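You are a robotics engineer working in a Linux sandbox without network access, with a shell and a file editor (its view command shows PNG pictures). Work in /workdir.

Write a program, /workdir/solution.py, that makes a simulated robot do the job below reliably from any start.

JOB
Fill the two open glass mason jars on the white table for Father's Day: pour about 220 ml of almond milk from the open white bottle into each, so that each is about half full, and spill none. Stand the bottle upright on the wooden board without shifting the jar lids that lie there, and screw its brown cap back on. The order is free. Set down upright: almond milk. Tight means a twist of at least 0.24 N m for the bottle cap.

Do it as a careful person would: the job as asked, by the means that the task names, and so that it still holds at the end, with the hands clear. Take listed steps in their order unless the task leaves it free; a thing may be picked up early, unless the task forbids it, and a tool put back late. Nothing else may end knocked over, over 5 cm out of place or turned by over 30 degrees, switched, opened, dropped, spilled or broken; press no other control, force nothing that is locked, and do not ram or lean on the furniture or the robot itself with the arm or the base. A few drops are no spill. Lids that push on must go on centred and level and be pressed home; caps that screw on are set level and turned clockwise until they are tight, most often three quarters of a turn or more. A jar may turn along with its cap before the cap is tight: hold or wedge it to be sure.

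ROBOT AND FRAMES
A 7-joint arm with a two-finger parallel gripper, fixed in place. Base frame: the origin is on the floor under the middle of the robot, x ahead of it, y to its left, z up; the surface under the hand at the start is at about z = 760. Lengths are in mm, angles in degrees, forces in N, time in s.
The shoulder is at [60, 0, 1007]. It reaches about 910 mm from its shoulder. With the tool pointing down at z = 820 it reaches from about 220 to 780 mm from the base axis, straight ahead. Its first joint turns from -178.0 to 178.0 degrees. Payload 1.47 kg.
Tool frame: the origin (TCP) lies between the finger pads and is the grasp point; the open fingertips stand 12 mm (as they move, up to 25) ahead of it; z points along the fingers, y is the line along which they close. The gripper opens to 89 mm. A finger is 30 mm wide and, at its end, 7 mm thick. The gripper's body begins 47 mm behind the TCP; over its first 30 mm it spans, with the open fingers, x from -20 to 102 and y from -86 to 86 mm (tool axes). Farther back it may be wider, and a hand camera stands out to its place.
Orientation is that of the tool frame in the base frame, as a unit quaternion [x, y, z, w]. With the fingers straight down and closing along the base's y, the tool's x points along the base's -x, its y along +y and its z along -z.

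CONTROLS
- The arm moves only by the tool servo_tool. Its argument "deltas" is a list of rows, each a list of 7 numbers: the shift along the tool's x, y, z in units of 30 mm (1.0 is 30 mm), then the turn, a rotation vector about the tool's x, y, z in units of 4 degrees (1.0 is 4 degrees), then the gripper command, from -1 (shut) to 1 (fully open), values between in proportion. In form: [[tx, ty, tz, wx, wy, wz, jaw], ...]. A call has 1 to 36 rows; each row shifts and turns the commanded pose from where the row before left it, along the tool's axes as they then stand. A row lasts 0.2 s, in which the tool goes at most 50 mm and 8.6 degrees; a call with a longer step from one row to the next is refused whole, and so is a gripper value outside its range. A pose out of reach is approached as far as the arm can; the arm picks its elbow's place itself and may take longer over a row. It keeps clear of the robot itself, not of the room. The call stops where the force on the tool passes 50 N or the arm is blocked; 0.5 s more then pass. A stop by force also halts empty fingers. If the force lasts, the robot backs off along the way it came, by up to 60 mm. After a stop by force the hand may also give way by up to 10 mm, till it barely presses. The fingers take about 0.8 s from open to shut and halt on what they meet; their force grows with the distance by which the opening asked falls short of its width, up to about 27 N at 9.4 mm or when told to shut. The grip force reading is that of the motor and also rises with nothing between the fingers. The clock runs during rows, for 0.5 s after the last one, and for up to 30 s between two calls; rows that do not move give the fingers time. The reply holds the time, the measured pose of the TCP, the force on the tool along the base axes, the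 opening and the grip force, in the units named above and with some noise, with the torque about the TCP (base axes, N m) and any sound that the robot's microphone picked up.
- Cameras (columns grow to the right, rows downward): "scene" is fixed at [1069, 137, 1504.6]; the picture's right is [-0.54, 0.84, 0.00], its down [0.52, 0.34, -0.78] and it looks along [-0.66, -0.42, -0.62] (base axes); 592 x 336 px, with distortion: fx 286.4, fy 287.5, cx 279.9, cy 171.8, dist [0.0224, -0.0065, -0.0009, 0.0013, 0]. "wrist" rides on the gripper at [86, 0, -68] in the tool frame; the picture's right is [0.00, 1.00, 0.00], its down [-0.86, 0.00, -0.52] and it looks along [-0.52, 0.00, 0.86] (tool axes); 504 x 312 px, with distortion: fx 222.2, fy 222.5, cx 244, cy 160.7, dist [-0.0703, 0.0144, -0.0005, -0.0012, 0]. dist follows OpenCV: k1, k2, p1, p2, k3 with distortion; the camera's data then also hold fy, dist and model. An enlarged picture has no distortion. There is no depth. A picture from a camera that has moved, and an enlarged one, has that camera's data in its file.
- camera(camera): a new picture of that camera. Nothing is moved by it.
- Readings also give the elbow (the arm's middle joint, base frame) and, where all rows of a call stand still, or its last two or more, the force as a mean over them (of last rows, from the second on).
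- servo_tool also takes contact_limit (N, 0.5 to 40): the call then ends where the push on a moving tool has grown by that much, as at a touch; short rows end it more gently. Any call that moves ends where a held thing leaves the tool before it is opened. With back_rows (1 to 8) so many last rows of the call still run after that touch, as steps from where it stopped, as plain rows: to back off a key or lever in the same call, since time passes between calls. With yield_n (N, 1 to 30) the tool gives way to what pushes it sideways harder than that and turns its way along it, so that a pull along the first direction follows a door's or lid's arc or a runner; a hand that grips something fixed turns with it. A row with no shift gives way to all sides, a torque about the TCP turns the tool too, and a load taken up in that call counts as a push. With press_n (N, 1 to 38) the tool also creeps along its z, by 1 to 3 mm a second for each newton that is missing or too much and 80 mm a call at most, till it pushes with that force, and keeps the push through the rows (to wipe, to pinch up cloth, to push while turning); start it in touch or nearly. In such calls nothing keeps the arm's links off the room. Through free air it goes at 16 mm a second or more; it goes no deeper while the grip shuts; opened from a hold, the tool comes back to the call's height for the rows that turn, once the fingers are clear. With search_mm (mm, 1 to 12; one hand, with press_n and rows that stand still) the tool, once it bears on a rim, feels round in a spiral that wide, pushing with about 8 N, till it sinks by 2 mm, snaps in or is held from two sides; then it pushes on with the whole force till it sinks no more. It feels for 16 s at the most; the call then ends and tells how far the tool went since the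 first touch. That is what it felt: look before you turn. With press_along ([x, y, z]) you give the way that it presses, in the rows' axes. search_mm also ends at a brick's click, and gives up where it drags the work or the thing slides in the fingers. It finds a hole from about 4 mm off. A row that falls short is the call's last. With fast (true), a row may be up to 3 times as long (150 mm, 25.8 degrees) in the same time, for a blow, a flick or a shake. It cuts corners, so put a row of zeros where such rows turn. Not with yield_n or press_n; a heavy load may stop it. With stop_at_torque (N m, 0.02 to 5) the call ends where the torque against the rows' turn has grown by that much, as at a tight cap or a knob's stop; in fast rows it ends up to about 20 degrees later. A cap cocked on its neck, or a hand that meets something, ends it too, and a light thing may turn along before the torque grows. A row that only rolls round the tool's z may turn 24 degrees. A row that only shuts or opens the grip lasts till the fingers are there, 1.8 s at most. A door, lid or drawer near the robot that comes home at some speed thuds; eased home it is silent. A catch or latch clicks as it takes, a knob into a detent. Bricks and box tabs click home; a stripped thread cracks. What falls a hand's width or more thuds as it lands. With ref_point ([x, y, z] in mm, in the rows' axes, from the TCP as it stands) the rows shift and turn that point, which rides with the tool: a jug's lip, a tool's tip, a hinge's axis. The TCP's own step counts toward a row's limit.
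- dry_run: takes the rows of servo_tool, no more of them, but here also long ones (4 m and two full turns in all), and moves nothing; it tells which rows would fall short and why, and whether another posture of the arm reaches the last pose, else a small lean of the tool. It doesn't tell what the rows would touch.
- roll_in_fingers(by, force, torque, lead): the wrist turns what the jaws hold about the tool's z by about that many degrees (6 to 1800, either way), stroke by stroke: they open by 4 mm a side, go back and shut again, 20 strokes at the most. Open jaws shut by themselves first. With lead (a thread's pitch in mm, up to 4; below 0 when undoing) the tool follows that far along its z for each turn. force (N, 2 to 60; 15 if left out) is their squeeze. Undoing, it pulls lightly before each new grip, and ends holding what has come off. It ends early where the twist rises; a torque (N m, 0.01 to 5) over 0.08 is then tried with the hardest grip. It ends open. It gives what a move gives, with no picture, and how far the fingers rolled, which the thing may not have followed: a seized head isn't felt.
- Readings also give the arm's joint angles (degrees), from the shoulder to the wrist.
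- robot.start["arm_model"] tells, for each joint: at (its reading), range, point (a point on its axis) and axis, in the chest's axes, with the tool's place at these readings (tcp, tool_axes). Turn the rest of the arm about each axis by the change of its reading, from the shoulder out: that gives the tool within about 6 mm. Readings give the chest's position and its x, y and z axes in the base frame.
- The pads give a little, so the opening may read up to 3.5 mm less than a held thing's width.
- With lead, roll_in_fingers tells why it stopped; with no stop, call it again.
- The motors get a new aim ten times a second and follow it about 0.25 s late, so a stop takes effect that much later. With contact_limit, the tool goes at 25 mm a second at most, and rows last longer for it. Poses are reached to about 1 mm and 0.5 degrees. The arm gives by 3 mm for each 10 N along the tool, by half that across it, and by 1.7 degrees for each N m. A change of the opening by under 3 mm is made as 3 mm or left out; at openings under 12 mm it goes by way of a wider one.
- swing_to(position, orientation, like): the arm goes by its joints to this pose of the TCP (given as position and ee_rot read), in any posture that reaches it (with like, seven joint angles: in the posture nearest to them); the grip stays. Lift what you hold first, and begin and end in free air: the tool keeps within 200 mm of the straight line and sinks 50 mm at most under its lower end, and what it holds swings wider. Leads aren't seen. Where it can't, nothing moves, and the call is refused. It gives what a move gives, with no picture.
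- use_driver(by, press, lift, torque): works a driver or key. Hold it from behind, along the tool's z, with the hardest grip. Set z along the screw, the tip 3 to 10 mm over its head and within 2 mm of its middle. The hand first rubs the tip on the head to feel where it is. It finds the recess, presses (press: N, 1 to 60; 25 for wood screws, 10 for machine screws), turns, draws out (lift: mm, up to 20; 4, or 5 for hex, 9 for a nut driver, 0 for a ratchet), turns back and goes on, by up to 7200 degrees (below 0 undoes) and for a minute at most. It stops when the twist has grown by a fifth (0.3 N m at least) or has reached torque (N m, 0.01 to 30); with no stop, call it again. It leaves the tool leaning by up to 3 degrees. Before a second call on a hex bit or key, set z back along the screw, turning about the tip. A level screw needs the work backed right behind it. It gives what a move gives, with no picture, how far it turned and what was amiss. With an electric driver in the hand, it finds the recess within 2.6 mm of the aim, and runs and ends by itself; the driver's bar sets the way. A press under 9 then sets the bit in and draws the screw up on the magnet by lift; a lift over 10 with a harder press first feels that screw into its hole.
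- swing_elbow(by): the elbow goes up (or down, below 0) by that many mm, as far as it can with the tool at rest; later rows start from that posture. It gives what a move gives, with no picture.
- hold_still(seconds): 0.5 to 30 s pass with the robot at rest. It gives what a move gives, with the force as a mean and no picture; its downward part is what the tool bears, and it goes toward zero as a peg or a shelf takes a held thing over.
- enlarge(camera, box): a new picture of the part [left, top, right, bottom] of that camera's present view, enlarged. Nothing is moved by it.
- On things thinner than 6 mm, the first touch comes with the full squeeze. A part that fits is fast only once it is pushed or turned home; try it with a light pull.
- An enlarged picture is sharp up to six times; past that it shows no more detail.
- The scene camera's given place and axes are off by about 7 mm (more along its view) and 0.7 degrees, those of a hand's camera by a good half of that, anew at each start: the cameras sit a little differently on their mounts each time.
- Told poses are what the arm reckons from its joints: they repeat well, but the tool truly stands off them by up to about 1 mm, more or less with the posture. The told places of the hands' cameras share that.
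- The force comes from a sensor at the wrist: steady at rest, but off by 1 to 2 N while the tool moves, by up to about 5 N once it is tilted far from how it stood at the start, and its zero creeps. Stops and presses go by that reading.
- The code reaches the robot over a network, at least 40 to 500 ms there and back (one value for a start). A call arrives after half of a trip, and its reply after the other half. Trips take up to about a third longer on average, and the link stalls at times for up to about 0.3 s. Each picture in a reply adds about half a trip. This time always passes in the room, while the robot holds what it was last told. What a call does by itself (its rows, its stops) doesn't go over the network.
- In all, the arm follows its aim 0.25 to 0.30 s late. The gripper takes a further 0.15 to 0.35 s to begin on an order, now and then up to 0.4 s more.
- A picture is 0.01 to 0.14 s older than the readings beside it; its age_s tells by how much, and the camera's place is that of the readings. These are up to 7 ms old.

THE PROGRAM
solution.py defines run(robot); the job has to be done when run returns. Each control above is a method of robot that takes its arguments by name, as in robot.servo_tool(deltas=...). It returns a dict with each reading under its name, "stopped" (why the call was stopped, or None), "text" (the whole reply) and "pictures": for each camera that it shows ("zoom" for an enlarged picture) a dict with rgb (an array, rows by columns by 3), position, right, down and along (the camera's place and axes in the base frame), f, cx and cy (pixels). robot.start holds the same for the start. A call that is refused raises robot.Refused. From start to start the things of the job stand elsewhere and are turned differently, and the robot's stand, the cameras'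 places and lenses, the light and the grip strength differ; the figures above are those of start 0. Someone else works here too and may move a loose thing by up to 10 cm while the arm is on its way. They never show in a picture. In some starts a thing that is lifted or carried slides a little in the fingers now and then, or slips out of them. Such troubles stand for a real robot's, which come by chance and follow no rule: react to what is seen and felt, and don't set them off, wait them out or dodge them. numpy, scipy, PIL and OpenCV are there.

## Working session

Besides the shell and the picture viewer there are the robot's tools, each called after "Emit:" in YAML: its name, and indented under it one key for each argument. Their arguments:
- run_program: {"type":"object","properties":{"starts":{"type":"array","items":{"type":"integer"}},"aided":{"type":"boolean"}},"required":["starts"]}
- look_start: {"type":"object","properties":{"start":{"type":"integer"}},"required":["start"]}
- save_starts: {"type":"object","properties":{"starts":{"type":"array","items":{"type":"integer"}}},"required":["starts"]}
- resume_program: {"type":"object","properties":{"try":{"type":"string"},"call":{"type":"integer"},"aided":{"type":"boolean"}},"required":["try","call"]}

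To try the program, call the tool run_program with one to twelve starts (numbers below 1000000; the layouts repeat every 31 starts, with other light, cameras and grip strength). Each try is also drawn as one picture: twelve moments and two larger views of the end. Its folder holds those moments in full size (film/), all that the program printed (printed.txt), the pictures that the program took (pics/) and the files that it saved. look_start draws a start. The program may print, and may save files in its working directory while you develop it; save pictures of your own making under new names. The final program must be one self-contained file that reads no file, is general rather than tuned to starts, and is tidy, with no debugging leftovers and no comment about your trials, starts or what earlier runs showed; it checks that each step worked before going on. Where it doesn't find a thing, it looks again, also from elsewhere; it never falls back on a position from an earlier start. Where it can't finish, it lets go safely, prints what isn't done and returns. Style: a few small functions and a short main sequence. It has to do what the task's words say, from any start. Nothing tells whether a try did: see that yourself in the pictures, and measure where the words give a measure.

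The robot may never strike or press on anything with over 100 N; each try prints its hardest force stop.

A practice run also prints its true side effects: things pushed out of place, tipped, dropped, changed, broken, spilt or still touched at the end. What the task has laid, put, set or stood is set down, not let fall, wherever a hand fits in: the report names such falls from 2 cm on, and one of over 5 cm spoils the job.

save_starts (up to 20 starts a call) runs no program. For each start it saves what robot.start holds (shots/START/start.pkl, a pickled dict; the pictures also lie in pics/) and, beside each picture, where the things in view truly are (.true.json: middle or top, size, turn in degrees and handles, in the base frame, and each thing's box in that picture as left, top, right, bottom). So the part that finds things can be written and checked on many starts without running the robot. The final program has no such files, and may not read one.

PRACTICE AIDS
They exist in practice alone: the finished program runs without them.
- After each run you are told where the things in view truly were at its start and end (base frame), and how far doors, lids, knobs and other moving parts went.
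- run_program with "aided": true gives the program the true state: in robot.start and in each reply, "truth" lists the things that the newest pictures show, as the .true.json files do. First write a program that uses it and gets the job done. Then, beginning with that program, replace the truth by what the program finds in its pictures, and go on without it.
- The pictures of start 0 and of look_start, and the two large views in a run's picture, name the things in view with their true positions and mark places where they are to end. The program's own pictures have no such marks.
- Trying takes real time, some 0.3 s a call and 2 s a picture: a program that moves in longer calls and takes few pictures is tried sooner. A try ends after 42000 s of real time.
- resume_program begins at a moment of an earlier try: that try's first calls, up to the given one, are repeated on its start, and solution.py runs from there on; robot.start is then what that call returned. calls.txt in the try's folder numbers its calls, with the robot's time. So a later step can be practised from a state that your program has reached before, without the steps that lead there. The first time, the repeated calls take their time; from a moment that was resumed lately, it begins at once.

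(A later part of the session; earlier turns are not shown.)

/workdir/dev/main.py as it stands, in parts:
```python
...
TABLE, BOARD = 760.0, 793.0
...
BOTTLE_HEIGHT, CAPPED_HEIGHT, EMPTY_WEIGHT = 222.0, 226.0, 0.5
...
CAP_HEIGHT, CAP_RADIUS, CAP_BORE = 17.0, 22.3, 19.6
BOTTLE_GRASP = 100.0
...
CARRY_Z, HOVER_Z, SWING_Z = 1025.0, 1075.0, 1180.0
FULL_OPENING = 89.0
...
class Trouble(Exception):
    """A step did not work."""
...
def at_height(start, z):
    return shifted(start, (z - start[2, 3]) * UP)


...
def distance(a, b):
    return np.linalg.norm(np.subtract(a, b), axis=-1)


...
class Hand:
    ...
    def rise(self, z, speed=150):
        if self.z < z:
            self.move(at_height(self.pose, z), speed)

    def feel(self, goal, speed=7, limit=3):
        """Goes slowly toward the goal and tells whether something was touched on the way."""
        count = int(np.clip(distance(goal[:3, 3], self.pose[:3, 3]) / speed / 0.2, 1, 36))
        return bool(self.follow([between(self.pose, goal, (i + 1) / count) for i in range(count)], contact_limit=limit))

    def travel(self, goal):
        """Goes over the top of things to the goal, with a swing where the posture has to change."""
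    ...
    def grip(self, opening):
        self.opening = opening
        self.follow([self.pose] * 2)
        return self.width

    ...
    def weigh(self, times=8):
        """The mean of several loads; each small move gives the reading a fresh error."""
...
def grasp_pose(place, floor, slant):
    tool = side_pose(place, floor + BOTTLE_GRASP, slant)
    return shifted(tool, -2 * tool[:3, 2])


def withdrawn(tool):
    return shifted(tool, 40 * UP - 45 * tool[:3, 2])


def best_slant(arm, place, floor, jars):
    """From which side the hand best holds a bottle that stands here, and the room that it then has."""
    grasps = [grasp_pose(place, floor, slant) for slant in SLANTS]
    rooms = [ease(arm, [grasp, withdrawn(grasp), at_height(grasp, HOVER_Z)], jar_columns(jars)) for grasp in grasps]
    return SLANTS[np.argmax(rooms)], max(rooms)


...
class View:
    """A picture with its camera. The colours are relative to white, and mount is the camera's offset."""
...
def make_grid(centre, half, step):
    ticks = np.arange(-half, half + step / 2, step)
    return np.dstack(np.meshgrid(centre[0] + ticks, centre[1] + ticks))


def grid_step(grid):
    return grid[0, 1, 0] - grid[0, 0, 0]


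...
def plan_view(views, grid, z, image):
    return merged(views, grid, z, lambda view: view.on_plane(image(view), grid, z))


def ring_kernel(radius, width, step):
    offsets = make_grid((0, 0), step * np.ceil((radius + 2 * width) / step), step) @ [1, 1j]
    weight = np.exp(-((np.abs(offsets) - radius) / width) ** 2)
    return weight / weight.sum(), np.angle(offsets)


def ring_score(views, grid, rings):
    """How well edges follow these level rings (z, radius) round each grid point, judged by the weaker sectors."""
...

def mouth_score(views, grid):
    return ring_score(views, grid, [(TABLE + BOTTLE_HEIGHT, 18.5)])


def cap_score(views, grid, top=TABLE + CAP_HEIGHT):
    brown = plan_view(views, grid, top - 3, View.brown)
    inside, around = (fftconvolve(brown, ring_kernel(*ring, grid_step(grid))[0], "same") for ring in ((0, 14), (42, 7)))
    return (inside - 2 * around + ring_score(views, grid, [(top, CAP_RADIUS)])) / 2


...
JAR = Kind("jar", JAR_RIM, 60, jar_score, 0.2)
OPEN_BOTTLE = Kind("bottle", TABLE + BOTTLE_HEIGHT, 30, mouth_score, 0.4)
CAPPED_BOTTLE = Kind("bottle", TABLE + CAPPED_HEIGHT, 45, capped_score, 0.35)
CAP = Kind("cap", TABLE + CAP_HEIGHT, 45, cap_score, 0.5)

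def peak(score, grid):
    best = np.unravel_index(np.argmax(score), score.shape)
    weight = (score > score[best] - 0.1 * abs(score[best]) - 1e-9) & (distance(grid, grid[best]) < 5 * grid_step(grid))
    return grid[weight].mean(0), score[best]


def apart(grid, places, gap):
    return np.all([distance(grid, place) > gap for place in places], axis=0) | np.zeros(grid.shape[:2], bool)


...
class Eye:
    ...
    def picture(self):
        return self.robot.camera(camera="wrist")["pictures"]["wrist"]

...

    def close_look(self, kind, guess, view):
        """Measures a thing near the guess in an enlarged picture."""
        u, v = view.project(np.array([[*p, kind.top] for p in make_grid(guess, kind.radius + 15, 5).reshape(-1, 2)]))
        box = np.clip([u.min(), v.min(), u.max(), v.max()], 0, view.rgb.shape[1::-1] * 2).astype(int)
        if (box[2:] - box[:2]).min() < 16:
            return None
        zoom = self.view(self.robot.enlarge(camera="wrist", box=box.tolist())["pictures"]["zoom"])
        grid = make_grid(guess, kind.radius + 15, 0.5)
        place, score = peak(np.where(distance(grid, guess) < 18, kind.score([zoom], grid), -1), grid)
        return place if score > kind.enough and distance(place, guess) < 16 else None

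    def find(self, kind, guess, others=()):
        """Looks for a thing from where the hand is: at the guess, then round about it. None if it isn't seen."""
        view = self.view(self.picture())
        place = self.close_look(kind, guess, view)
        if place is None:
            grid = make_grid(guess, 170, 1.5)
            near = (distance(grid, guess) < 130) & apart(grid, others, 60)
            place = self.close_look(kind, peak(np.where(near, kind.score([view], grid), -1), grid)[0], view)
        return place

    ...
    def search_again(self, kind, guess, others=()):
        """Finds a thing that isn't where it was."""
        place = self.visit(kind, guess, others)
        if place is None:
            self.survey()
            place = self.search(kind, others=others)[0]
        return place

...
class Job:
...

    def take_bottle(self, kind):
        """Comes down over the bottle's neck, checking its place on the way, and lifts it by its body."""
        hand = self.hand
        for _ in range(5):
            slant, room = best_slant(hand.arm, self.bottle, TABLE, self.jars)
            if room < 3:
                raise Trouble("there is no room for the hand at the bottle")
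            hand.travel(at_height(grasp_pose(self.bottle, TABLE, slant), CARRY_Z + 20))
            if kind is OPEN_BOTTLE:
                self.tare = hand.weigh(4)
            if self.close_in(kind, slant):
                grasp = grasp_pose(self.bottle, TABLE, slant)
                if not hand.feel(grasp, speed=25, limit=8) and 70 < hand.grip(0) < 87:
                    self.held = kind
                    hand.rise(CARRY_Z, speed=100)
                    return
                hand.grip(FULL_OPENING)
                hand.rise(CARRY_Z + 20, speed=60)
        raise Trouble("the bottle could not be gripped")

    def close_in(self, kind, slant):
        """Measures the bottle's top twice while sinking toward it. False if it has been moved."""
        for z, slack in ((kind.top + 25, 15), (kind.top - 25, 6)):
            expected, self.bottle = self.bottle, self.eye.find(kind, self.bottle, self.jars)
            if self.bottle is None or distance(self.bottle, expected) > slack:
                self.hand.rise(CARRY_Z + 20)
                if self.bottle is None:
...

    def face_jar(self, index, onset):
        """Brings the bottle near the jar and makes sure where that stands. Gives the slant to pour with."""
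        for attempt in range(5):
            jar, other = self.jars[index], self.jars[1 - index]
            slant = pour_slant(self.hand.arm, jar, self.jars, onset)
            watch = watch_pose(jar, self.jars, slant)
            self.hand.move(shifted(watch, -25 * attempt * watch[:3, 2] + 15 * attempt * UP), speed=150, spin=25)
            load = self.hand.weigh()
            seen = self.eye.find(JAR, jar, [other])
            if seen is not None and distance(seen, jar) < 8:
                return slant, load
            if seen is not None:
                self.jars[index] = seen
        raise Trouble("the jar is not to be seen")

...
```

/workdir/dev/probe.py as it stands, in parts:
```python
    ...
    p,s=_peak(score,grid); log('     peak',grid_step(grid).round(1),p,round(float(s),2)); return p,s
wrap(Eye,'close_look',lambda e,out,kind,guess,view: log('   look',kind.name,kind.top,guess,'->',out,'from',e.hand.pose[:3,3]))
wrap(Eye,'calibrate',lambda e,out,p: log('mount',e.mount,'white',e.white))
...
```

View /tmp/a.png

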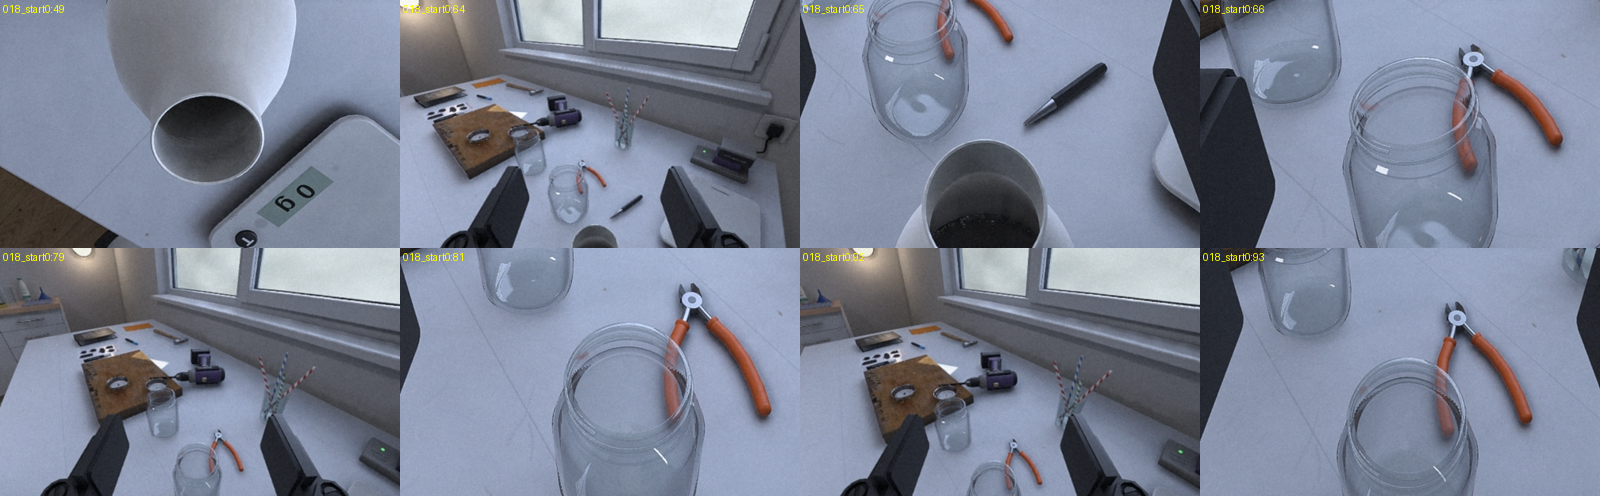

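```bash
cd /workdir && python3 - <<'E'
s=open('dev/main.py').read()
def rep(a,b):
    global s
    assert s.count(a)==1,(s.count(a),a); s=s.replace(a,b)
rep('''def mouth_score(views, grid):
    return ring_score(views, grid, [(TABLE + BOTTLE_HEIGHT, 18.5)])


def cap_score(views, grid, top=TABLE + CAP_HEIGHT):
    brown = plan_view(views, grid, top - 3, View.brown)
    inside, around = (fftconvolve(brown, ring_kernel(*ring, grid_step(grid))[0], "same") for ring in ((0, 14), (42, 7)))
    return (inside - 2 * around + ring_score(views, grid, [(top, CAP_RADIUS)])) / 2
''','''def ring_mean(image, grid, radius, width):
    return fftconvolve(image, ring_kernel(radius, width, grid_step(grid))[0], "same")


def mouth_score(views, grid):
    """A ring that is darker inside than round about."""
    gray = plan_view(views, grid, TABLE + BOTTLE_HEIGHT, View.log_gray)
    darker = ring_mean(gray, grid, 23, 3) - ring_mean(gray, grid, 8, 5)
    return ring_score(views, grid, [(TABLE + BOTTLE_HEIGHT, 18.5)]) * np.clip(darker / 0.25, 0, 1)


def cap_score(views, grid, top=TABLE + CAP_HEIGHT):
    """A ring that is brown inside and not round about."""
    brown = plan_view(views, grid, top - 3, View.brown)
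    browner = ring_mean(brown, grid, 0, 12) - 2 * ring_mean(brown, grid, 42, 5)
    return ring_score(views, grid, [(top, CAP_RADIUS)]) * np.clip(browner / 0.5, 0, 1)
''')
rep('''TABLE + CAPPED_HEIGHT, 45, capped_score, 0.35)''','''TABLE + CAPPED_HEIGHT, 45, capped_score, 0.25)''')
rep('''45, cap_score, 0.5)''','''45, cap_score, 0.25)''')
rep('''30, mouth_score, 0.4)''','''30, mouth_score, 0.35)''')
rep('''    def close_look(self, kind, guess, view):
        """Measures a thing near the guess in an enlarged picture."""
''','''    def close_look(self, kind, guess):
        """Measures a thing in an enlarged picture. None if it isn't near the guess."""
        view = self.view(self.picture())
''')
rep('''        view = self.view(self.picture())
        place = self.close_look(kind, guess, view)
        if place is None:
            grid = make_grid(guess, 170, 1.5)
            near = (distance(grid, guess) < 130) & apart(grid, others, 60)
            place = self.close_look(kind, peak(np.where(near, kind.score([view], grid), -1), grid)[0], view)
''','''        place = self.close_look(kind, guess)
        if place is None:
            grid = make_grid(guess, 170, 1.5)
            near = (distance(grid, guess) < 130) & apart(grid, others, 60)
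            score = kind.score([self.view(self.picture())], grid)
            place = self.close_look(kind, peak(np.where(near, score, -1), grid)[0])
''')
a=s.index('    def take_bottle(self, kind):'); b=s.index('    def face_jar')
s=s[:a]+'''    def take_bottle(self, kind):
        """Comes down over the bottle's neck, checking its place on the way, and lifts it by its body."""
        hand = self.hand
        for _ in range(4):
            slant, room = best_slant(hand.arm, self.bottle, TABLE, self.jars)
            if room < 3:
                raise Trouble("there is no room for the hand at the bottle")
            hand.travel(withdrawn(at_height(grasp_pose(self.bottle, TABLE, slant), kind.top + 15)))
            if kind is OPEN_BOTTLE:
                self.tare = hand.weigh(4)
            for z in (kind.top - 15, TABLE + BOTTLE_GRASP):
                seen = self.eye.close_look(kind, self.bottle)
                if seen is None or hand.feel(at_height(grasp_pose(seen, TABLE, slant), z), speed=25, limit=6):
                    break
                self.bottle = seen
            else:
                if 70 < hand.grip(0) < 87:
                    self.held = kind
                    hand.rise(CARRY_Z, speed=100)
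                    return
                hand.grip(FULL_OPENING)
            hand.rise(HOVER_Z, speed=60)
            self.bottle = self.eye.search_again(kind, self.bottle, self.jars)
        raise Trouble("the bottle could not be gripped")

'''+s[b:]
open('dev/main.py','w').write(s)
s=open('dev/probe.py').read()
rep("lambda e,out,kind,guess,view:","lambda e,out,kind,guess:")
open('dev/probe.py','w').write(s)
E
cat dev/main.py dev/probe.py > solution.py
```

```text
(no output)
```

Emit:
run_program:
  starts: [0,1]
  aided: true

```text
start 0: the program ran to its end; ended at 388 s after 291 calls; force stops 0; side effects: milk/cap on the floor; picture: runs/019_start0/film.png
truly, at the start (base frame, mm): original almond milk bottle middle [154.0, -590.0, 871.0], turned 49.0 degrees; mason jar middle [334.0, -551.0, 821.0], turned -38.0 degrees; mason jar middle [483.0, -440.0, 821.0], turned -173.0 degrees; backing board top [728.0, -177.0, 793.0], turned -135.0 degrees; bottle cap middle [85.0, -438.0, 768.0], turned -135.0 degrees
truly, at the end (base frame, mm): original almond milk bottle middle [287.0, -400.0, 871.0], turned 67.0 degrees; mason jar middle [334.0, -551.0, 821.0], turned -38.0 degrees; mason jar middle [483.0, -440.0, 821.0], turned -173.0 degrees; backing board top [728.0, -177.0, 793.0], turned -135.0 degrees; clippers handle middle [433.0, -575.0, 765.0], turned to 20.0 degrees (shut 0.0, open 20.0); wire clippers middle [451.0, -608.0, 765.0], turned 25.0 degrees; centre punch middle [332.0, -682.0, 765.0], turned -60.0 degrees; screw band middle [627.0, -368.0, 801.0], turned -60.0 degrees; pilot-holed jar lid middle [627.0, -368.0, 796.0], turned -60.0 degrees
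truly, parts that move: drill chuck turns from 0 (shut) to 360 (open) degrees: -0 at the start, -0 to -0 on the way, -0 at the end; clippers handle turns from 0 (shut) to 20 (open) degrees: 20 at the start, 20 to 20 on the way, 20 at the end; drill speed switch slides from 0 (shut) to 9 (open) mm: 0 at the start, 0 to 0 on the way, 0 at the end; kitchen scale tare button slides from 0 (shut) to 2 (open) mm: -0 at the start, -0 to -0 on the way, -0 at the end; drill direction switch slides from -4 (shut) to 4 (open) mm: 4 at the start, 4 to 4 on the way, 4 at the end; drill trigger slides from 0 (shut) to 7 (open) mm: -0 at the start, -0 to -0 on the way, -0 at the end
FAILED Trouble('the cap does not go onto the neck')

start 1: the program ran to its end; ended at 362 s after 257 calls; force stops 0; side effects: none; picture: runs/019_start1/film.png
truly, at the start (base frame, mm): original almond milk bottle middle [448.0, -292.0, 871.0], turned -50.0 degrees; mason jar middle [448.0, -158.0, 821.0], turned -100.0 degrees; mason jar middle [454.0, 8.0, 821.0], turned 7.0 degrees; backing board top [590.0, 390.0, 793.0], turned -90.0 degrees
truly, at the end (base frame, mm): original almond milk bottle middle [329.0, 375.0, 871.0], turned -136.0 degrees; mason jar middle [448.0, -158.0, 821.0], turned -100.0 degrees; mason jar middle [454.0, 8.0, 821.0], turned 7.0 degrees; backing board top [590.0, 390.0, 793.0], turned -90.0 degrees; bottle cap middle [329.0, 375.0, 978.0], turned -150.0 degrees; screw band middle [550.0, 275.0, 801.0], turned -29.0 degrees; drilled jar lid middle [550.0, 275.0, 796.0], turned -29.0 degrees; pine backing board middle [591.0, 340.0, 776.0], turned -90.0 degrees; chalk marker middle [532.0, 631.0, 768.0], turned -86.0 degrees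; screw band middle [653.0, 183.0, 801.0], turned -15.0 degrees; pilot-holed jar lid middle [653.0, 183.0, 796.0], turned -15.0 degrees; marker cap middle [583.0, 635.0, 768.0], turned -86.0 degrees
truly, parts that move: drill chuck turns from 0 (shut) to 360 (open) degrees: -0 at the start, -0 to -0 on the way, -0 at the end; drill speed switch slides from 0 (shut) to 9 (open) mm: 0 at the start, 0 to 0 on the way, 0 at the end; clippers handle turns from 0 (shut) to 20 (open) degrees: 20 at the start, 20 to 20 on the way, 20 at the end; kitchen scale tare button slides from 0 (shut) to 2 (open) mm: -0 at the start, -0 to -0 on the way, -0 at the end
FAILED Trouble('a move was stopped (stopped in row 12: the held thing left the tool; the commanded pose is now the measured one)')
```

```bash
cd /workdir && cat runs/019_start0/log.txt | cut -c1-230 | tail -n +14
```

```text
== look_round 59.5 [ 148.6 -550.8 1090.3] w 88.8 bottle [ 154.2 -589.9] cap [  86.1 -440.5] jars [array([ 482.8, -439.5]), array([ 334.1, -551.2])] 
   T [('bottle', [154.0, -590.0, 871.0], 49.0, 0), ('on jar', [334.0, -551.0, 821.0], -38.0, 0), ('on jar', [483.0, -440.0, 821.0], -173.0, 0), ('le cap', [85.0, -438.0, 768.0], -135.0, 0)]
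   weigh 73.4 -0.125
     peak 0.5 [ 155.5 -590.2] 0.57
   look bottle 982.0 [ 154.2 -589.9] -> [ 155.5 -590.2] from [ 107.3 -585.4 1038.6]
     peak 0.5 [ 155.7 -589.6] 0.56
   look bottle 982.0 [ 155.5 -590.2] -> [ 155.7 -589.6] from [ 153.3 -590.2  966.9]
== take_bottle 88.3 [ 153.3 -589.8 1024.3] w 79.5 bottle [ 155.7 -589.6] cap [  86.1 -440.5] jars [array([ 482.8, -439.5]), array([ 334.1, -551.2])] 
   T [('bottle', [156.0, -589.0, 1035.0], 49.0, 0), ('on jar', [334.0, -551.0, 821.0], -38.0, 0), ('on jar', [483.0, -440.0, 821.0], -173.0, 0), ('le cap', [85.0, -438.0, 768.0], -135.0, 0)]
   inhand [10.7 -1.1  2.6] 0 0.0
   weigh 95.8 6.572
   slant 67.5
   weigh 115.1 6.476
     peak 0.5 [ 475.4 -441.9] 0.28
   look jar 882.0 [ 482.8 -439.5] -> [ 475.4 -441.9] from [ 320.8 -381.4 1024. ]
== face_jar 115.1 [ 320.8 -381.4 1024. ] w 79.5 bottle [ 155.7 -589.6] cap [  86.1 -440.5] jars [array([ 482.8, -439.5]), array([ 334.1, -551.2])] 
   T [('bottle', [325.0, -386.0, 1030.0], 61.0, 50), ('on jar', [334.0, -551.0, 821.0], -38.0, 0), ('on jar', [483.0, -440.0, 821.0], -173.0, 0), ('le cap', [85.0, -438.0, 768.0], -135.0, 0)]
   inhand [ 8.3 -0.8  2.3] 50 49.8
   lip [ 479.2 -431.7  921.9] joints [-68.0, 28.4, -2.7, 126.2, 88.9, 91.8, -86.4]
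   TILT 125.40 125.50 68.14
   TILT 125.97 126.77 81.44
   LOSS 127.75 0.206  poured 23 speed 16.4
   LOSS 128.85 0.336  poured 34 speed 10.7
   TILT 129.67 129.87 83.00
   LOSS 130.75 0.666  poured 64 speed 16.9
   LOSS 131.85 0.796  poured 78 speed 12.1
   TILT 132.57 132.77 84.39
   LOSS 133.75 0.856  poured 99 speed 15.7
   LOSS 134.75 1.046  poured 115 speed 12.0
   TILT 135.47 135.67 85.75
   LOSS 136.65 1.606  poured 149 speed 16.1
   LOSS 137.75 1.736  poured 164 speed 11.8
   TILT 138.47 138.67 86.45
   LOSS 139.55 1.976  poured 189 speed 11.9
   LOSS 140.65 2.066  poured 199 speed 8.9
   TILT 143.37 144.37 69.45
   FLOW v0 614 -> 592 rate 25.0 power 1.31 scale 0.939 poured 217 misfit 3.6
   weigh 165.8 4.314
== fill_jar 165.8 [ 320.3 -382.2 1024.1] w 79.5 bottle [ 155.7 -589.6] cap [  86.1 -440.5] jars [array([ 482.8, -439.5]), array([ 334.1, -551.2])] 
   T [('bottle', [325.0, -387.0, 1030.0], 61.0, 50), ('on jar', [334.0, -551.0, 821.0], -38.0, 0), ('on jar', [483.0, -440.0, 821.0], -173.0, 0), ('le cap', [85.0, -438.0, 768.0], -135.0, 0)]
   inhand [ 8.5 -0.6  2.6] 50 50.1
   weigh 173.4 4.362
   slant 67.5
   weigh 190.8 4.399
     peak 0.5 [ 334.1 -551.8] 0.3
   look jar 882.0 [ 334.1 -551.2] -> [ 334.1 -551.8] from [ 195.9 -446.5 1025.2]
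== face_jar 190.8 [ 195.9 -446.5 1025.2] w 79.5 bottle [ 155.7 -589.6] cap [  86.1 -440.5] jars [array([ 482.8, -439.5]), array([ 334.1, -551.2])] 
   T [('bottle', [198.0, -453.0, 1031.0], 44.0, 50), ('on jar', [334.0, -551.0, 821.0], -38.0, 0), ('on jar', [483.0, -440.0, 821.0], -173.0, 0), ('le cap', [85.0, -438.0, 768.0], -135.0, 0)]
   inhand [ 8.8 -0.2  1.7] 50 50.2
   lip [ 333.9 -543.6  910.4] joints [-78.8, 28.7, -9.5, 125.7, 91.1, 94.3, -79.4]
   TILT 201.70 201.80 74.52
   TILT 202.17 202.97 87.83
   LOSS 203.95 0.289  poured 26 speed 19.2
   LOSS 205.05 0.409  poured 34 speed 11.0
   TILT 205.77 205.97 89.48
   LOSS 206.85 0.549  poured 59 speed 16.6
   LOSS 207.95 0.679  poured 72 speed 12.0
   TILT 208.67 208.87 91.05
   LOSS 209.85 1.159  poured 107 speed 16.4
   LOSS 210.85 1.379  poured 124 speed 12.5
   TILT 211.57 211.77 92.67
   LOSS 212.75 1.519  poured 153 speed 16.2
   LOSS 213.85 1.659  poured 168 speed 11.8
   TILT 214.47 214.67 93.37
   LOSS 215.65 1.839  poured 188 speed 10.7
   LOSS 216.75 1.959  poured 198 speed 8.1
   TILT 217.47 217.67 94.07
   LOSS 218.55 2.069  poured 212 speed 8.4
   TILT 219.77 220.77 77.07
   FLOW v0 395 -> 374 rate 25.0 power 1.31 scale 0.936 poured 221 misfit 4.4
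   weigh 242.3 2.179
== fill_jar 242.3 [ 195.7 -446.5 1025.3] w 79.5 bottle [ 155.7 -589.6] cap [  86.1 -440.5] jars [array([ 482.8, -439.5]), array([ 334.1, -551.2])] 
   T [('bottle', [198.0, -453.0, 1031.0], 44.0, 50), ('on jar', [334.0, -551.0, 821.0], -38.0, 0), ('on jar', [483.0, -440.0, 821.0], -173.0, 0), ('le cap', [85.0, -438.0, 768.0], -135.0, 0)]
   inhand [ 8.7 -0.1  1.9] 50 50.3
   stop 256.6 [ 284.9 -401.4  862.2] [2.6, 0.9, 0.2] [0.1, 0.01, -0.01] 79.5 stopped in row 26: the force on the tool changed by as much as was asked; the commanded pose now lies on the r []
== set_bottle 263.6 [ 241.  -411.9 1044.8] w 88.8 bottle [ 286.7 -400.2] cap [  86.1 -440.5] jars [array([ 482.8, -439.5]), array([ 334.1, -551.2])] 
   T [('bottle', [287.0, -400.0, 871.0], 67.0, 0), ('on jar', [334.0, -551.0, 821.0], -38.0, 0), ('on jar', [483.0, -440.0, 821.0], -173.0, 0), ('le cap', [85.0, -438.0, 768.0], -135.0, 0)]
     peak 0.5 [  84.1 -440.1] 0.32
   look cap 777.0 [  86.1 -440.5] -> [  84.1 -440.1] from [  85.8 -440.  1074.3]
     peak 0.5 [  84.4 -438.4] 0.39
   look cap 777.0 [  84.1 -440.1] -> [  84.4 -438.4] from [  83.4 -441.4  860.5]
== take_cap 295.9 [  83.6 -438.2 1075.1] w 44.7 bottle [ 286.7 -400.2] cap [  84.4 -438.4] jars [array([ 482.8, -439.5]), array([ 334.1, -551.2])] 
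   T [('bottle', [287.0, -400.0, 871.0], 67.0, 0), ('on jar', [334.0, -551.0, 821.0], -38.0, 0), ('on jar', [483.0, -440.0, 821.0], -173.0, 0), ('le cap', [83.0, -438.0, 1058.0], -135.0, 0)]
   inhand [-0.1 -0.6 17.1] 0 0.1
   stop 297.6 [  83.8 -438.  1075.1] [-0.6, -0.1, -0.3] [0.02, -0.09, -0.01] 20.4 stopped in row 6: the held thing left the tool; the commanded pose is now the measured one ['heard: thud']
   stop 301.0 [ 282.7 -375.  1074.8] [-0.2, 0.3, -0.4] [-0.04, -0.05, -0.01] 0.0  ['heard: thud']
     peak 0.5 [ 287.4 -400.6] 0.58
   look bottle 982.0 [ 286.7 -400.2] -> [ 287.4 -400.6] from [ 282.7 -375.  1074.8]
     peak 0.5 [ 286.5 -401.5] 0.63
   look bottle 982.0 [ 286.7 -400.2] -> [ 286.5 -401.5] from [ 291.  -425.5 1074.8]
== find_mouth 305.4 [ 291.  -425.5 1074.8] w 0.0 bottle [ 287.  -401.1] cap [  84.4 -438.4] jars [array([ 482.8, -439.5]), array([ 334.1, -551.2])] 
   T [('bottle', [287.0, -400.0, 871.0], 67.0, 0), ('on jar', [334.0, -551.0, 821.0], -38.0, 0), ('on jar', [483.0, -440.0, 821.0], -173.0, 0)]
   stop 310.6 [ 287.6 -400.7 1006.7] [0.0, 0.0, 0.1] [0.01, -0.02, -0.01] 0.0 stopped in row 11: the force on the tool changed by as much as was asked; the commanded pose now lies on the r []
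   stop 315.8 [ 289.5 -412.1 1009.2] [0.5, 0.1, 2.6] [0.06, 0.05, 0.0] 0.0 stopped in row 9: the force on the tool changed by as much as was asked; the commanded pose now lies on the ro []
     peak 0.5 [ 287.7 -400.8] 0.57
   look bottle 982.0 [ 287.  -401.1] -> [ 287.7 -400.8] from [ 283.4 -376.3 1075.3]
     peak 0.5 [ 286.2 -401.6] 0.64
   look bottle 982.0 [ 287.  -401.1] -> [ 286.2 -401.6] from [ 290.7 -426.2 1075.5]
== find_mouth 328.2 [ 290.7 -426.2 1075.5] w 0.0 bottle [ 287.  -401.2] cap [  84.4 -438.4] jars [array([ 482.8, -439.5]), array([ 334.1, -551.2])] 
   T [('bottle', [287.0, -400.0, 871.0], 67.0, 0), ('on jar', [334.0, -551.0, 821.0], -38.0, 0), ('on jar', [483.0, -440.0, 821.0], -173.0, 0)]
   stop 333.4 [ 286.8 -401.8 1006.9] [-0.2, -0.1, 0.5] [0.02, -0.02, -0.01] 0.0 stopped in row 11: the force on the tool changed by as much as was asked; the commanded pose now lies on the r []
   stop 338.6 [ 288.6 -413.4 1008.8] [0.0, -0.1, 1.4] [0.05, 0.06, -0.01] 0.0 stopped in row 9: the force on the tool changed by as much as was asked; the commanded pose now lies on the ro []
     peak 0.5 [ 287.5 -400.4] 0.56
   look bottle 982.0 [ 287.  -401.2] -> [ 287.5 -400.4] from [ 283.3 -375.6 1075.1]
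     peak 0.5 [ 286.2 -401.4] 0.65
   look bottle 982.0 [ 287.  -401.2] -> [ 286.2 -401.4] from [ 290.3 -426.9 1075.3]
== find_mouth 351.3 [ 290.3 -426.9 1075.3] w 0.0 bottle [ 286.8 -400.9] cap [  84.4 -438.4] jars [array([ 482.8, -439.5]), array([ 334.1, -551.2])] 
   T [('bottle', [287.0, -400.0, 871.0], 67.0, 0), ('on jar', [334.0, -551.0, 821.0], -38.0, 0), ('on jar', [483.0, -440.0, 821.0], -173.0, 0)]
   stop 356.3 [ 287.3 -400.3 1007. ] [-0.2, 0.1, 0.1] [0.03, 0.0, -0.01] 0.0 stopped in row 11: the force on the tool changed by as much as was asked; the commanded pose now lies on the r []
   stop 361.3 [ 289.3 -412.6 1009.4] [-0.1, 0.1, 2.6] [0.03, 0.08, 0.0] 0.0 stopped in row 8: the force on the tool changed by as much as was asked; the commanded pose now lies on the ro []
     peak 0.5 [ 287.6 -400.8] 0.54
   look bottle 982.0 [ 286.8 -400.9] -> [ 287.6 -400.8] from [ 282.8 -376.7 1074.5]
     peak 0.5 [ 286.6 -401.2] 0.63
   look bottle 982.0 [ 286.8 -400.9] -> [ 286.6 -401.2] from [ 290.8 -426.2 1075.4]
== find_mouth 373.8 [ 290.8 -426.2 1075.4] w 0.0 bottle [ 287.1 -401. ] cap [  84.4 -438.4] jars [array([ 482.8, -439.5]), array([ 334.1, -551.2])] 
   T [('bottle', [287.0, -400.0, 871.0], 67.0, 0), ('on jar', [334.0, -551.0, 821.0], -38.0, 0), ('on jar', [483.0, -440.0, 821.0], -173.0, 0)]
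   stop 378.7 [ 287.5 -400.8 1006.7] [-0.2, 0.2, 0.4] [0.0, -0.02, 0.0] 0.0 stopped in row 10: the force on the tool changed by as much as was asked; the commanded pose now lies on the r []
   stop 383.9 [ 289.1 -412.7 1009.3] [0.2, 0.2, 2.4] [0.05, 0.1, 0.01] 0.0 stopped in row 8: the force on the tool changed by as much as was asked; the commanded pose now lies on the ro []
Traceback (most recent call last):
  File "solution.py", line 958, in run
    try: _run(robot)
         ~~~~^^^^^^^
  File "solution.py", line 905, in run
    job.seat_cap()
    ~~~~~~~~~~~~^^
  File "solution.py", line 923, in g
    out=f(self,*a,**k); after(self,out,*a,**k); return out
  File "solution.py", line 855, in seat_cap
    raise Trouble("the cap does not go onto the neck")
<run_path>.Trouble: the cap does not go onto the neck

END [('bottle', [287.0, -400.0, 871.0], 67.0, 0), ('on jar', [334.0, -551.0, 821.0], -38.0, 0), ('on jar', [483.0, -440.0, 821.0], -173.0, 0)]
```

```bash
cd /workdir && grep -v -e peak -e TILT -e LOSS runs/019_start1/log.txt | cut -c1-210 | sed 's/jars \[array.*//' | tail -n +8 | head -90
```

```text
   weigh 74.3 0.202
   look bottle 982.0 [ 447.1 -292.2] -> [ 446.9 -290.4] from [ 429.7 -336.8 1036.9]
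   look bottle 982.0 [ 446.9 -290.4] -> [ 447.7 -290.4] from [ 445.9 -291.5  966.2]
== take_bottle 89.2 [ 447.6 -293.1 1025. ] w 80.4 bottle [ 447.7 -290.4] cap [ 319.2 -251.8] 
   T [('bottle', [448.0, -291.0, 1036.0], -49.0, 0), ('on jar', [448.0, -158.0, 821.0], -100.0, 0), ('on jar', [454.0, 8.0, 821.0], 7.0, 0)]
   inhand [11.  -0.4  2.1] 0 0.2
   weigh 96.8 6.735
   slant 67.5
   weigh 115.8 6.719
   look jar 882.0 [452.8   6.6] -> [451.4  10.4] from [ 298.8  -72.8 1024.9]
== face_jar 115.8 [ 298.8  -72.8 1024.9] w 80.4 bottle [ 447.7 -290.4] cap [ 319.2 -251.8] 
   T [('bottle', [305.0, -73.0, 1030.0], -57.0, 50), ('on jar', [448.0, -158.0, 821.0], -100.0, 0), ('on jar', [454.0, 8.0, 821.0], 7.0, 0), ('le cap', [320.0, -250.0, 768.0], -90.0, 0)]
   inhand [ 7.7 -0.1  2.1] 50 49.7
   lip [445.4   9.7 921. ] joints [-50.6, 8.3, 5.4, 159.9, 66.4, 93.9, -100.0]
   FLOW v0 597 -> 601 rate 25.0 power 1.29 scale 0.923 poured 218 misfit 4.8
   weigh 165.8 4.498
== fill_jar 165.8 [ 298.2  -73.8 1024.6] w 79.6 bottle [ 447.7 -290.4] cap [ 319.2 -251.8] 
   T [('bottle', [303.0, -77.0, 1030.0], -51.0, 50), ('on jar', [448.0, -158.0, 821.0], -100.0, 0), ('on jar', [454.0, 8.0, 821.0], 7.0, 0), ('le cap', [320.0, -250.0, 768.0], -90.0, 0)]
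   inhand [ 7.8 -0.5 -1.2] 50 49.6
   weigh 173.5 4.498
   slant 67.5
   weigh 190.8 4.254
   look jar 882.0 [ 446.3 -158. ] -> [ 446.7 -155.2] from [ 274.7 -170.4 1024.8]
== face_jar 190.8 [ 274.7 -170.4 1024.8] w 79.6 bottle [ 447.7 -290.4] cap [ 319.2 -251.8] 
   T [('bottle', [278.0, -175.0, 1030.0], -74.0, 50), ('on jar', [448.0, -158.0, 821.0], -100.0, 0), ('on jar', [454.0, 8.0, 821.0], 7.0, 0), ('le cap', [320.0, -250.0, 768.0], -90.0, 0)]
   inhand [ 7.6 -0.4 -1. ] 50 49.9
   lip [ 440.2 -152.3  909.6] joints [-59.9, 9.8, -5.0, 157.2, 70.7, 95.4, -92.6]
   FLOW v0 376 -> 359 rate 25.4 power 1.31 scale 0.929 poured 221 misfit 0.6
   weigh 242.5 1.997
== fill_jar 242.5 [ 274.1 -169.5 1024. ] w 79.6 bottle [ 447.7 -290.4] cap [ 319.2 -251.8] 
   T [('bottle', [278.0, -174.0, 1029.0], -75.0, 50), ('on jar', [448.0, -158.0, 821.0], -100.0, 0), ('on jar', [454.0, 8.0, 821.0], 7.0, 0), ('le cap', [320.0, -250.0, 768.0], -90.0, 0)]
   inhand [ 7.8 -0.  -0.4] 50 50.2
   stop 261.9 [328.6 374.6 863.2] [-0.4, 0.4, -0.1] [-0.02, -0.11, 0.04] 79.6 stopped in row 25: the force on the tool changed by as much as was asked; the commanded pose now lies on the r []
== set_bottle 269.0 [ 370.3  358.6 1044.9] w 88.8 bottle [326.7 374.8] cap [ 319.2 -251.8] 
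   T [('bottle', [329.0, 374.0, 871.0], 50.0, 0), ('on jar', [448.0, -158.0, 821.0], -100.0, 0), ('on jar', [454.0, 8.0, 821.0], 7.0, 0)]
   look cap 777.0 [ 319.2 -251.8] -> [ 321.1 -249.6] from [ 319.4 -252.7 1075.8]
   look cap 777.0 [ 321.1 -249.6] -> [ 321.6 -251.3] from [ 321.2 -250.1  860.1]
== take_cap 305.1 [ 320.  -251.  1074.8] w 44.4 bottle [326.7 374.8] cap [ 321.6 -251.3] 
   T [('bottle', [329.0, 374.0, 871.0], 50.0, 0), ('on jar', [448.0, -158.0, 821.0], -100.0, 0), ('on jar', [454.0, 8.0, 821.0], 7.0, 0), ('le cap', [320.0, -251.0, 1065.0], -93.0, 0)]
   inhand [-0.  -0.   9.8] 0 0.2
   look bottle 982.0 [326.7 374.8] -> [328.8 375.6] from [ 309.1  360.7 1074.2]
   look bottle 982.0 [326.7 374.8] -> [330.5 374. ] from [ 347.   389.5 1075.4]
== find_mouth 315.9 [ 347.   389.5 1075.4] w 44.4 bottle [329.7 374.8] cap [ 321.6 -251.3] 
   T [('bottle', [329.0, 374.0, 871.0], 50.0, 0), ('on jar', [448.0, -158.0, 821.0], -100.0, 0), ('on jar', [454.0, 8.0, 821.0], 7.0, 0), ('le cap', [346.0, 388.0, 1073.0], -145.0, 0)]
   inhand [ 1.7 -0.7  2.4] 0 0.1
   stop 323.3 [329.9 374.  992.7] [-0.4, 0.4, 0.3] [-0.04, -0.09, 0.02] 44.4 stopped in row 20: the force on the tool changed by as much as was asked; the commanded pose now lies on the r []
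== seat_cap 323.3 [329.9 374.  992.7] w 44.4 bottle [329.7 374.8] cap [ 321.6 -251.3] 
   T [('bottle', [329.0, 374.0, 871.0], 50.0, 0), ('on jar', [448.0, -158.0, 821.0], -100.0, 0), ('on jar', [454.0, 8.0, 821.0], 7.0, 0), ('le cap', [329.0, 373.0, 991.0], -146.0, 0)]
   inhand [ 1.3 -0.3  1.7] 0 0.5
   roll (315,) {'spin': 50, 'press_n': 10, 'stop_at_torque': 0.33} 331.8 [329.7 375.6 980.6] [-1.5, -0.7, 9.3] [-0.04, -0.1, 0.04] 44.4
== run_cap_down 336.8 [ 328.9  374.1 1008.4] w 62.0 bottle [329.5 374.1] cap [ 321.6 -251.3] 
   T [('bottle', [329.0, 374.0, 871.0], -136.0, 0), ('on jar', [448.0, -158.0, 821.0], -100.0, 0), ('on jar', [454.0, 8.0, 821.0], 7.0, 0), ('le cap', [329.0, 374.0, 979.0], -101.0, 0)]
   look bottle 986.0 [329.5 374.1] -> [330.2 373.8] from [ 328.5  374.2 1075. ]
   stop 351.3 [ 330.9  373.6 1012.1] [-0.5, 0.0, 0.3] [-0.03, -0.09, 0.01] 25.6 stopped in row 10: the force on the tool changed by as much as was asked; the commanded pose now lies on the r []
   roll (50,) {'spin': 15, 'press_n': 38, 'stop_at_torque': 0.33} 359.6 [ 333.7  377.2 1011.3] [-4.0, -5.0, 38.0] [-0.07, 0.21, 0.02] 27.6
   stop 362.3 [ 330.6  374.3 1014.8] [-0.5, 0.2, -0.8] [-0.06, -0.07, 0.0] 20.4 stopped in row 12: the held thing left the tool; the commanded pose is now the measured one []
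Traceback (most recent call last):
  File "solution.py", line 958, in run
    try: _run(robot)
         ~~~~^^^^^^^
  File "solution.py", line 907, in run
    job.tighten_cap()
    ~~~~~~~~~~~~~~~^^
  File "solution.py", line 923, in g
    out=f(self,*a,**k); after(self,out,*a,**k); return out
  File "solution.py", line 885, in tighten_cap
    hand.move(shifted(hand.pose, 35 * UP), speed=20)
    ~~~~~~~~~^^^^^^^^^^^^^^^^^^^^^^^^^^^^^^^^^^^^^^^
  File "solution.py", line 167, in move
    raise Trouble(f"a move was stopped ({self.reply['stopped']})")
<run_path>.Trouble: a move was stopped (stopped in row 12: the held thing left the tool; the commanded pose is now the measured one)

END [('bottle', [329.0, 375.0, 871.0], -136.0, 0), ('on jar', [448.0, -158.0, 821.0], -100.0, 0), ('on jar', [454.0, 8.0, 821.0], 7.0, 0), ('le cap', [329.0, 375.0, 978.0], -150.0, 0)]
```

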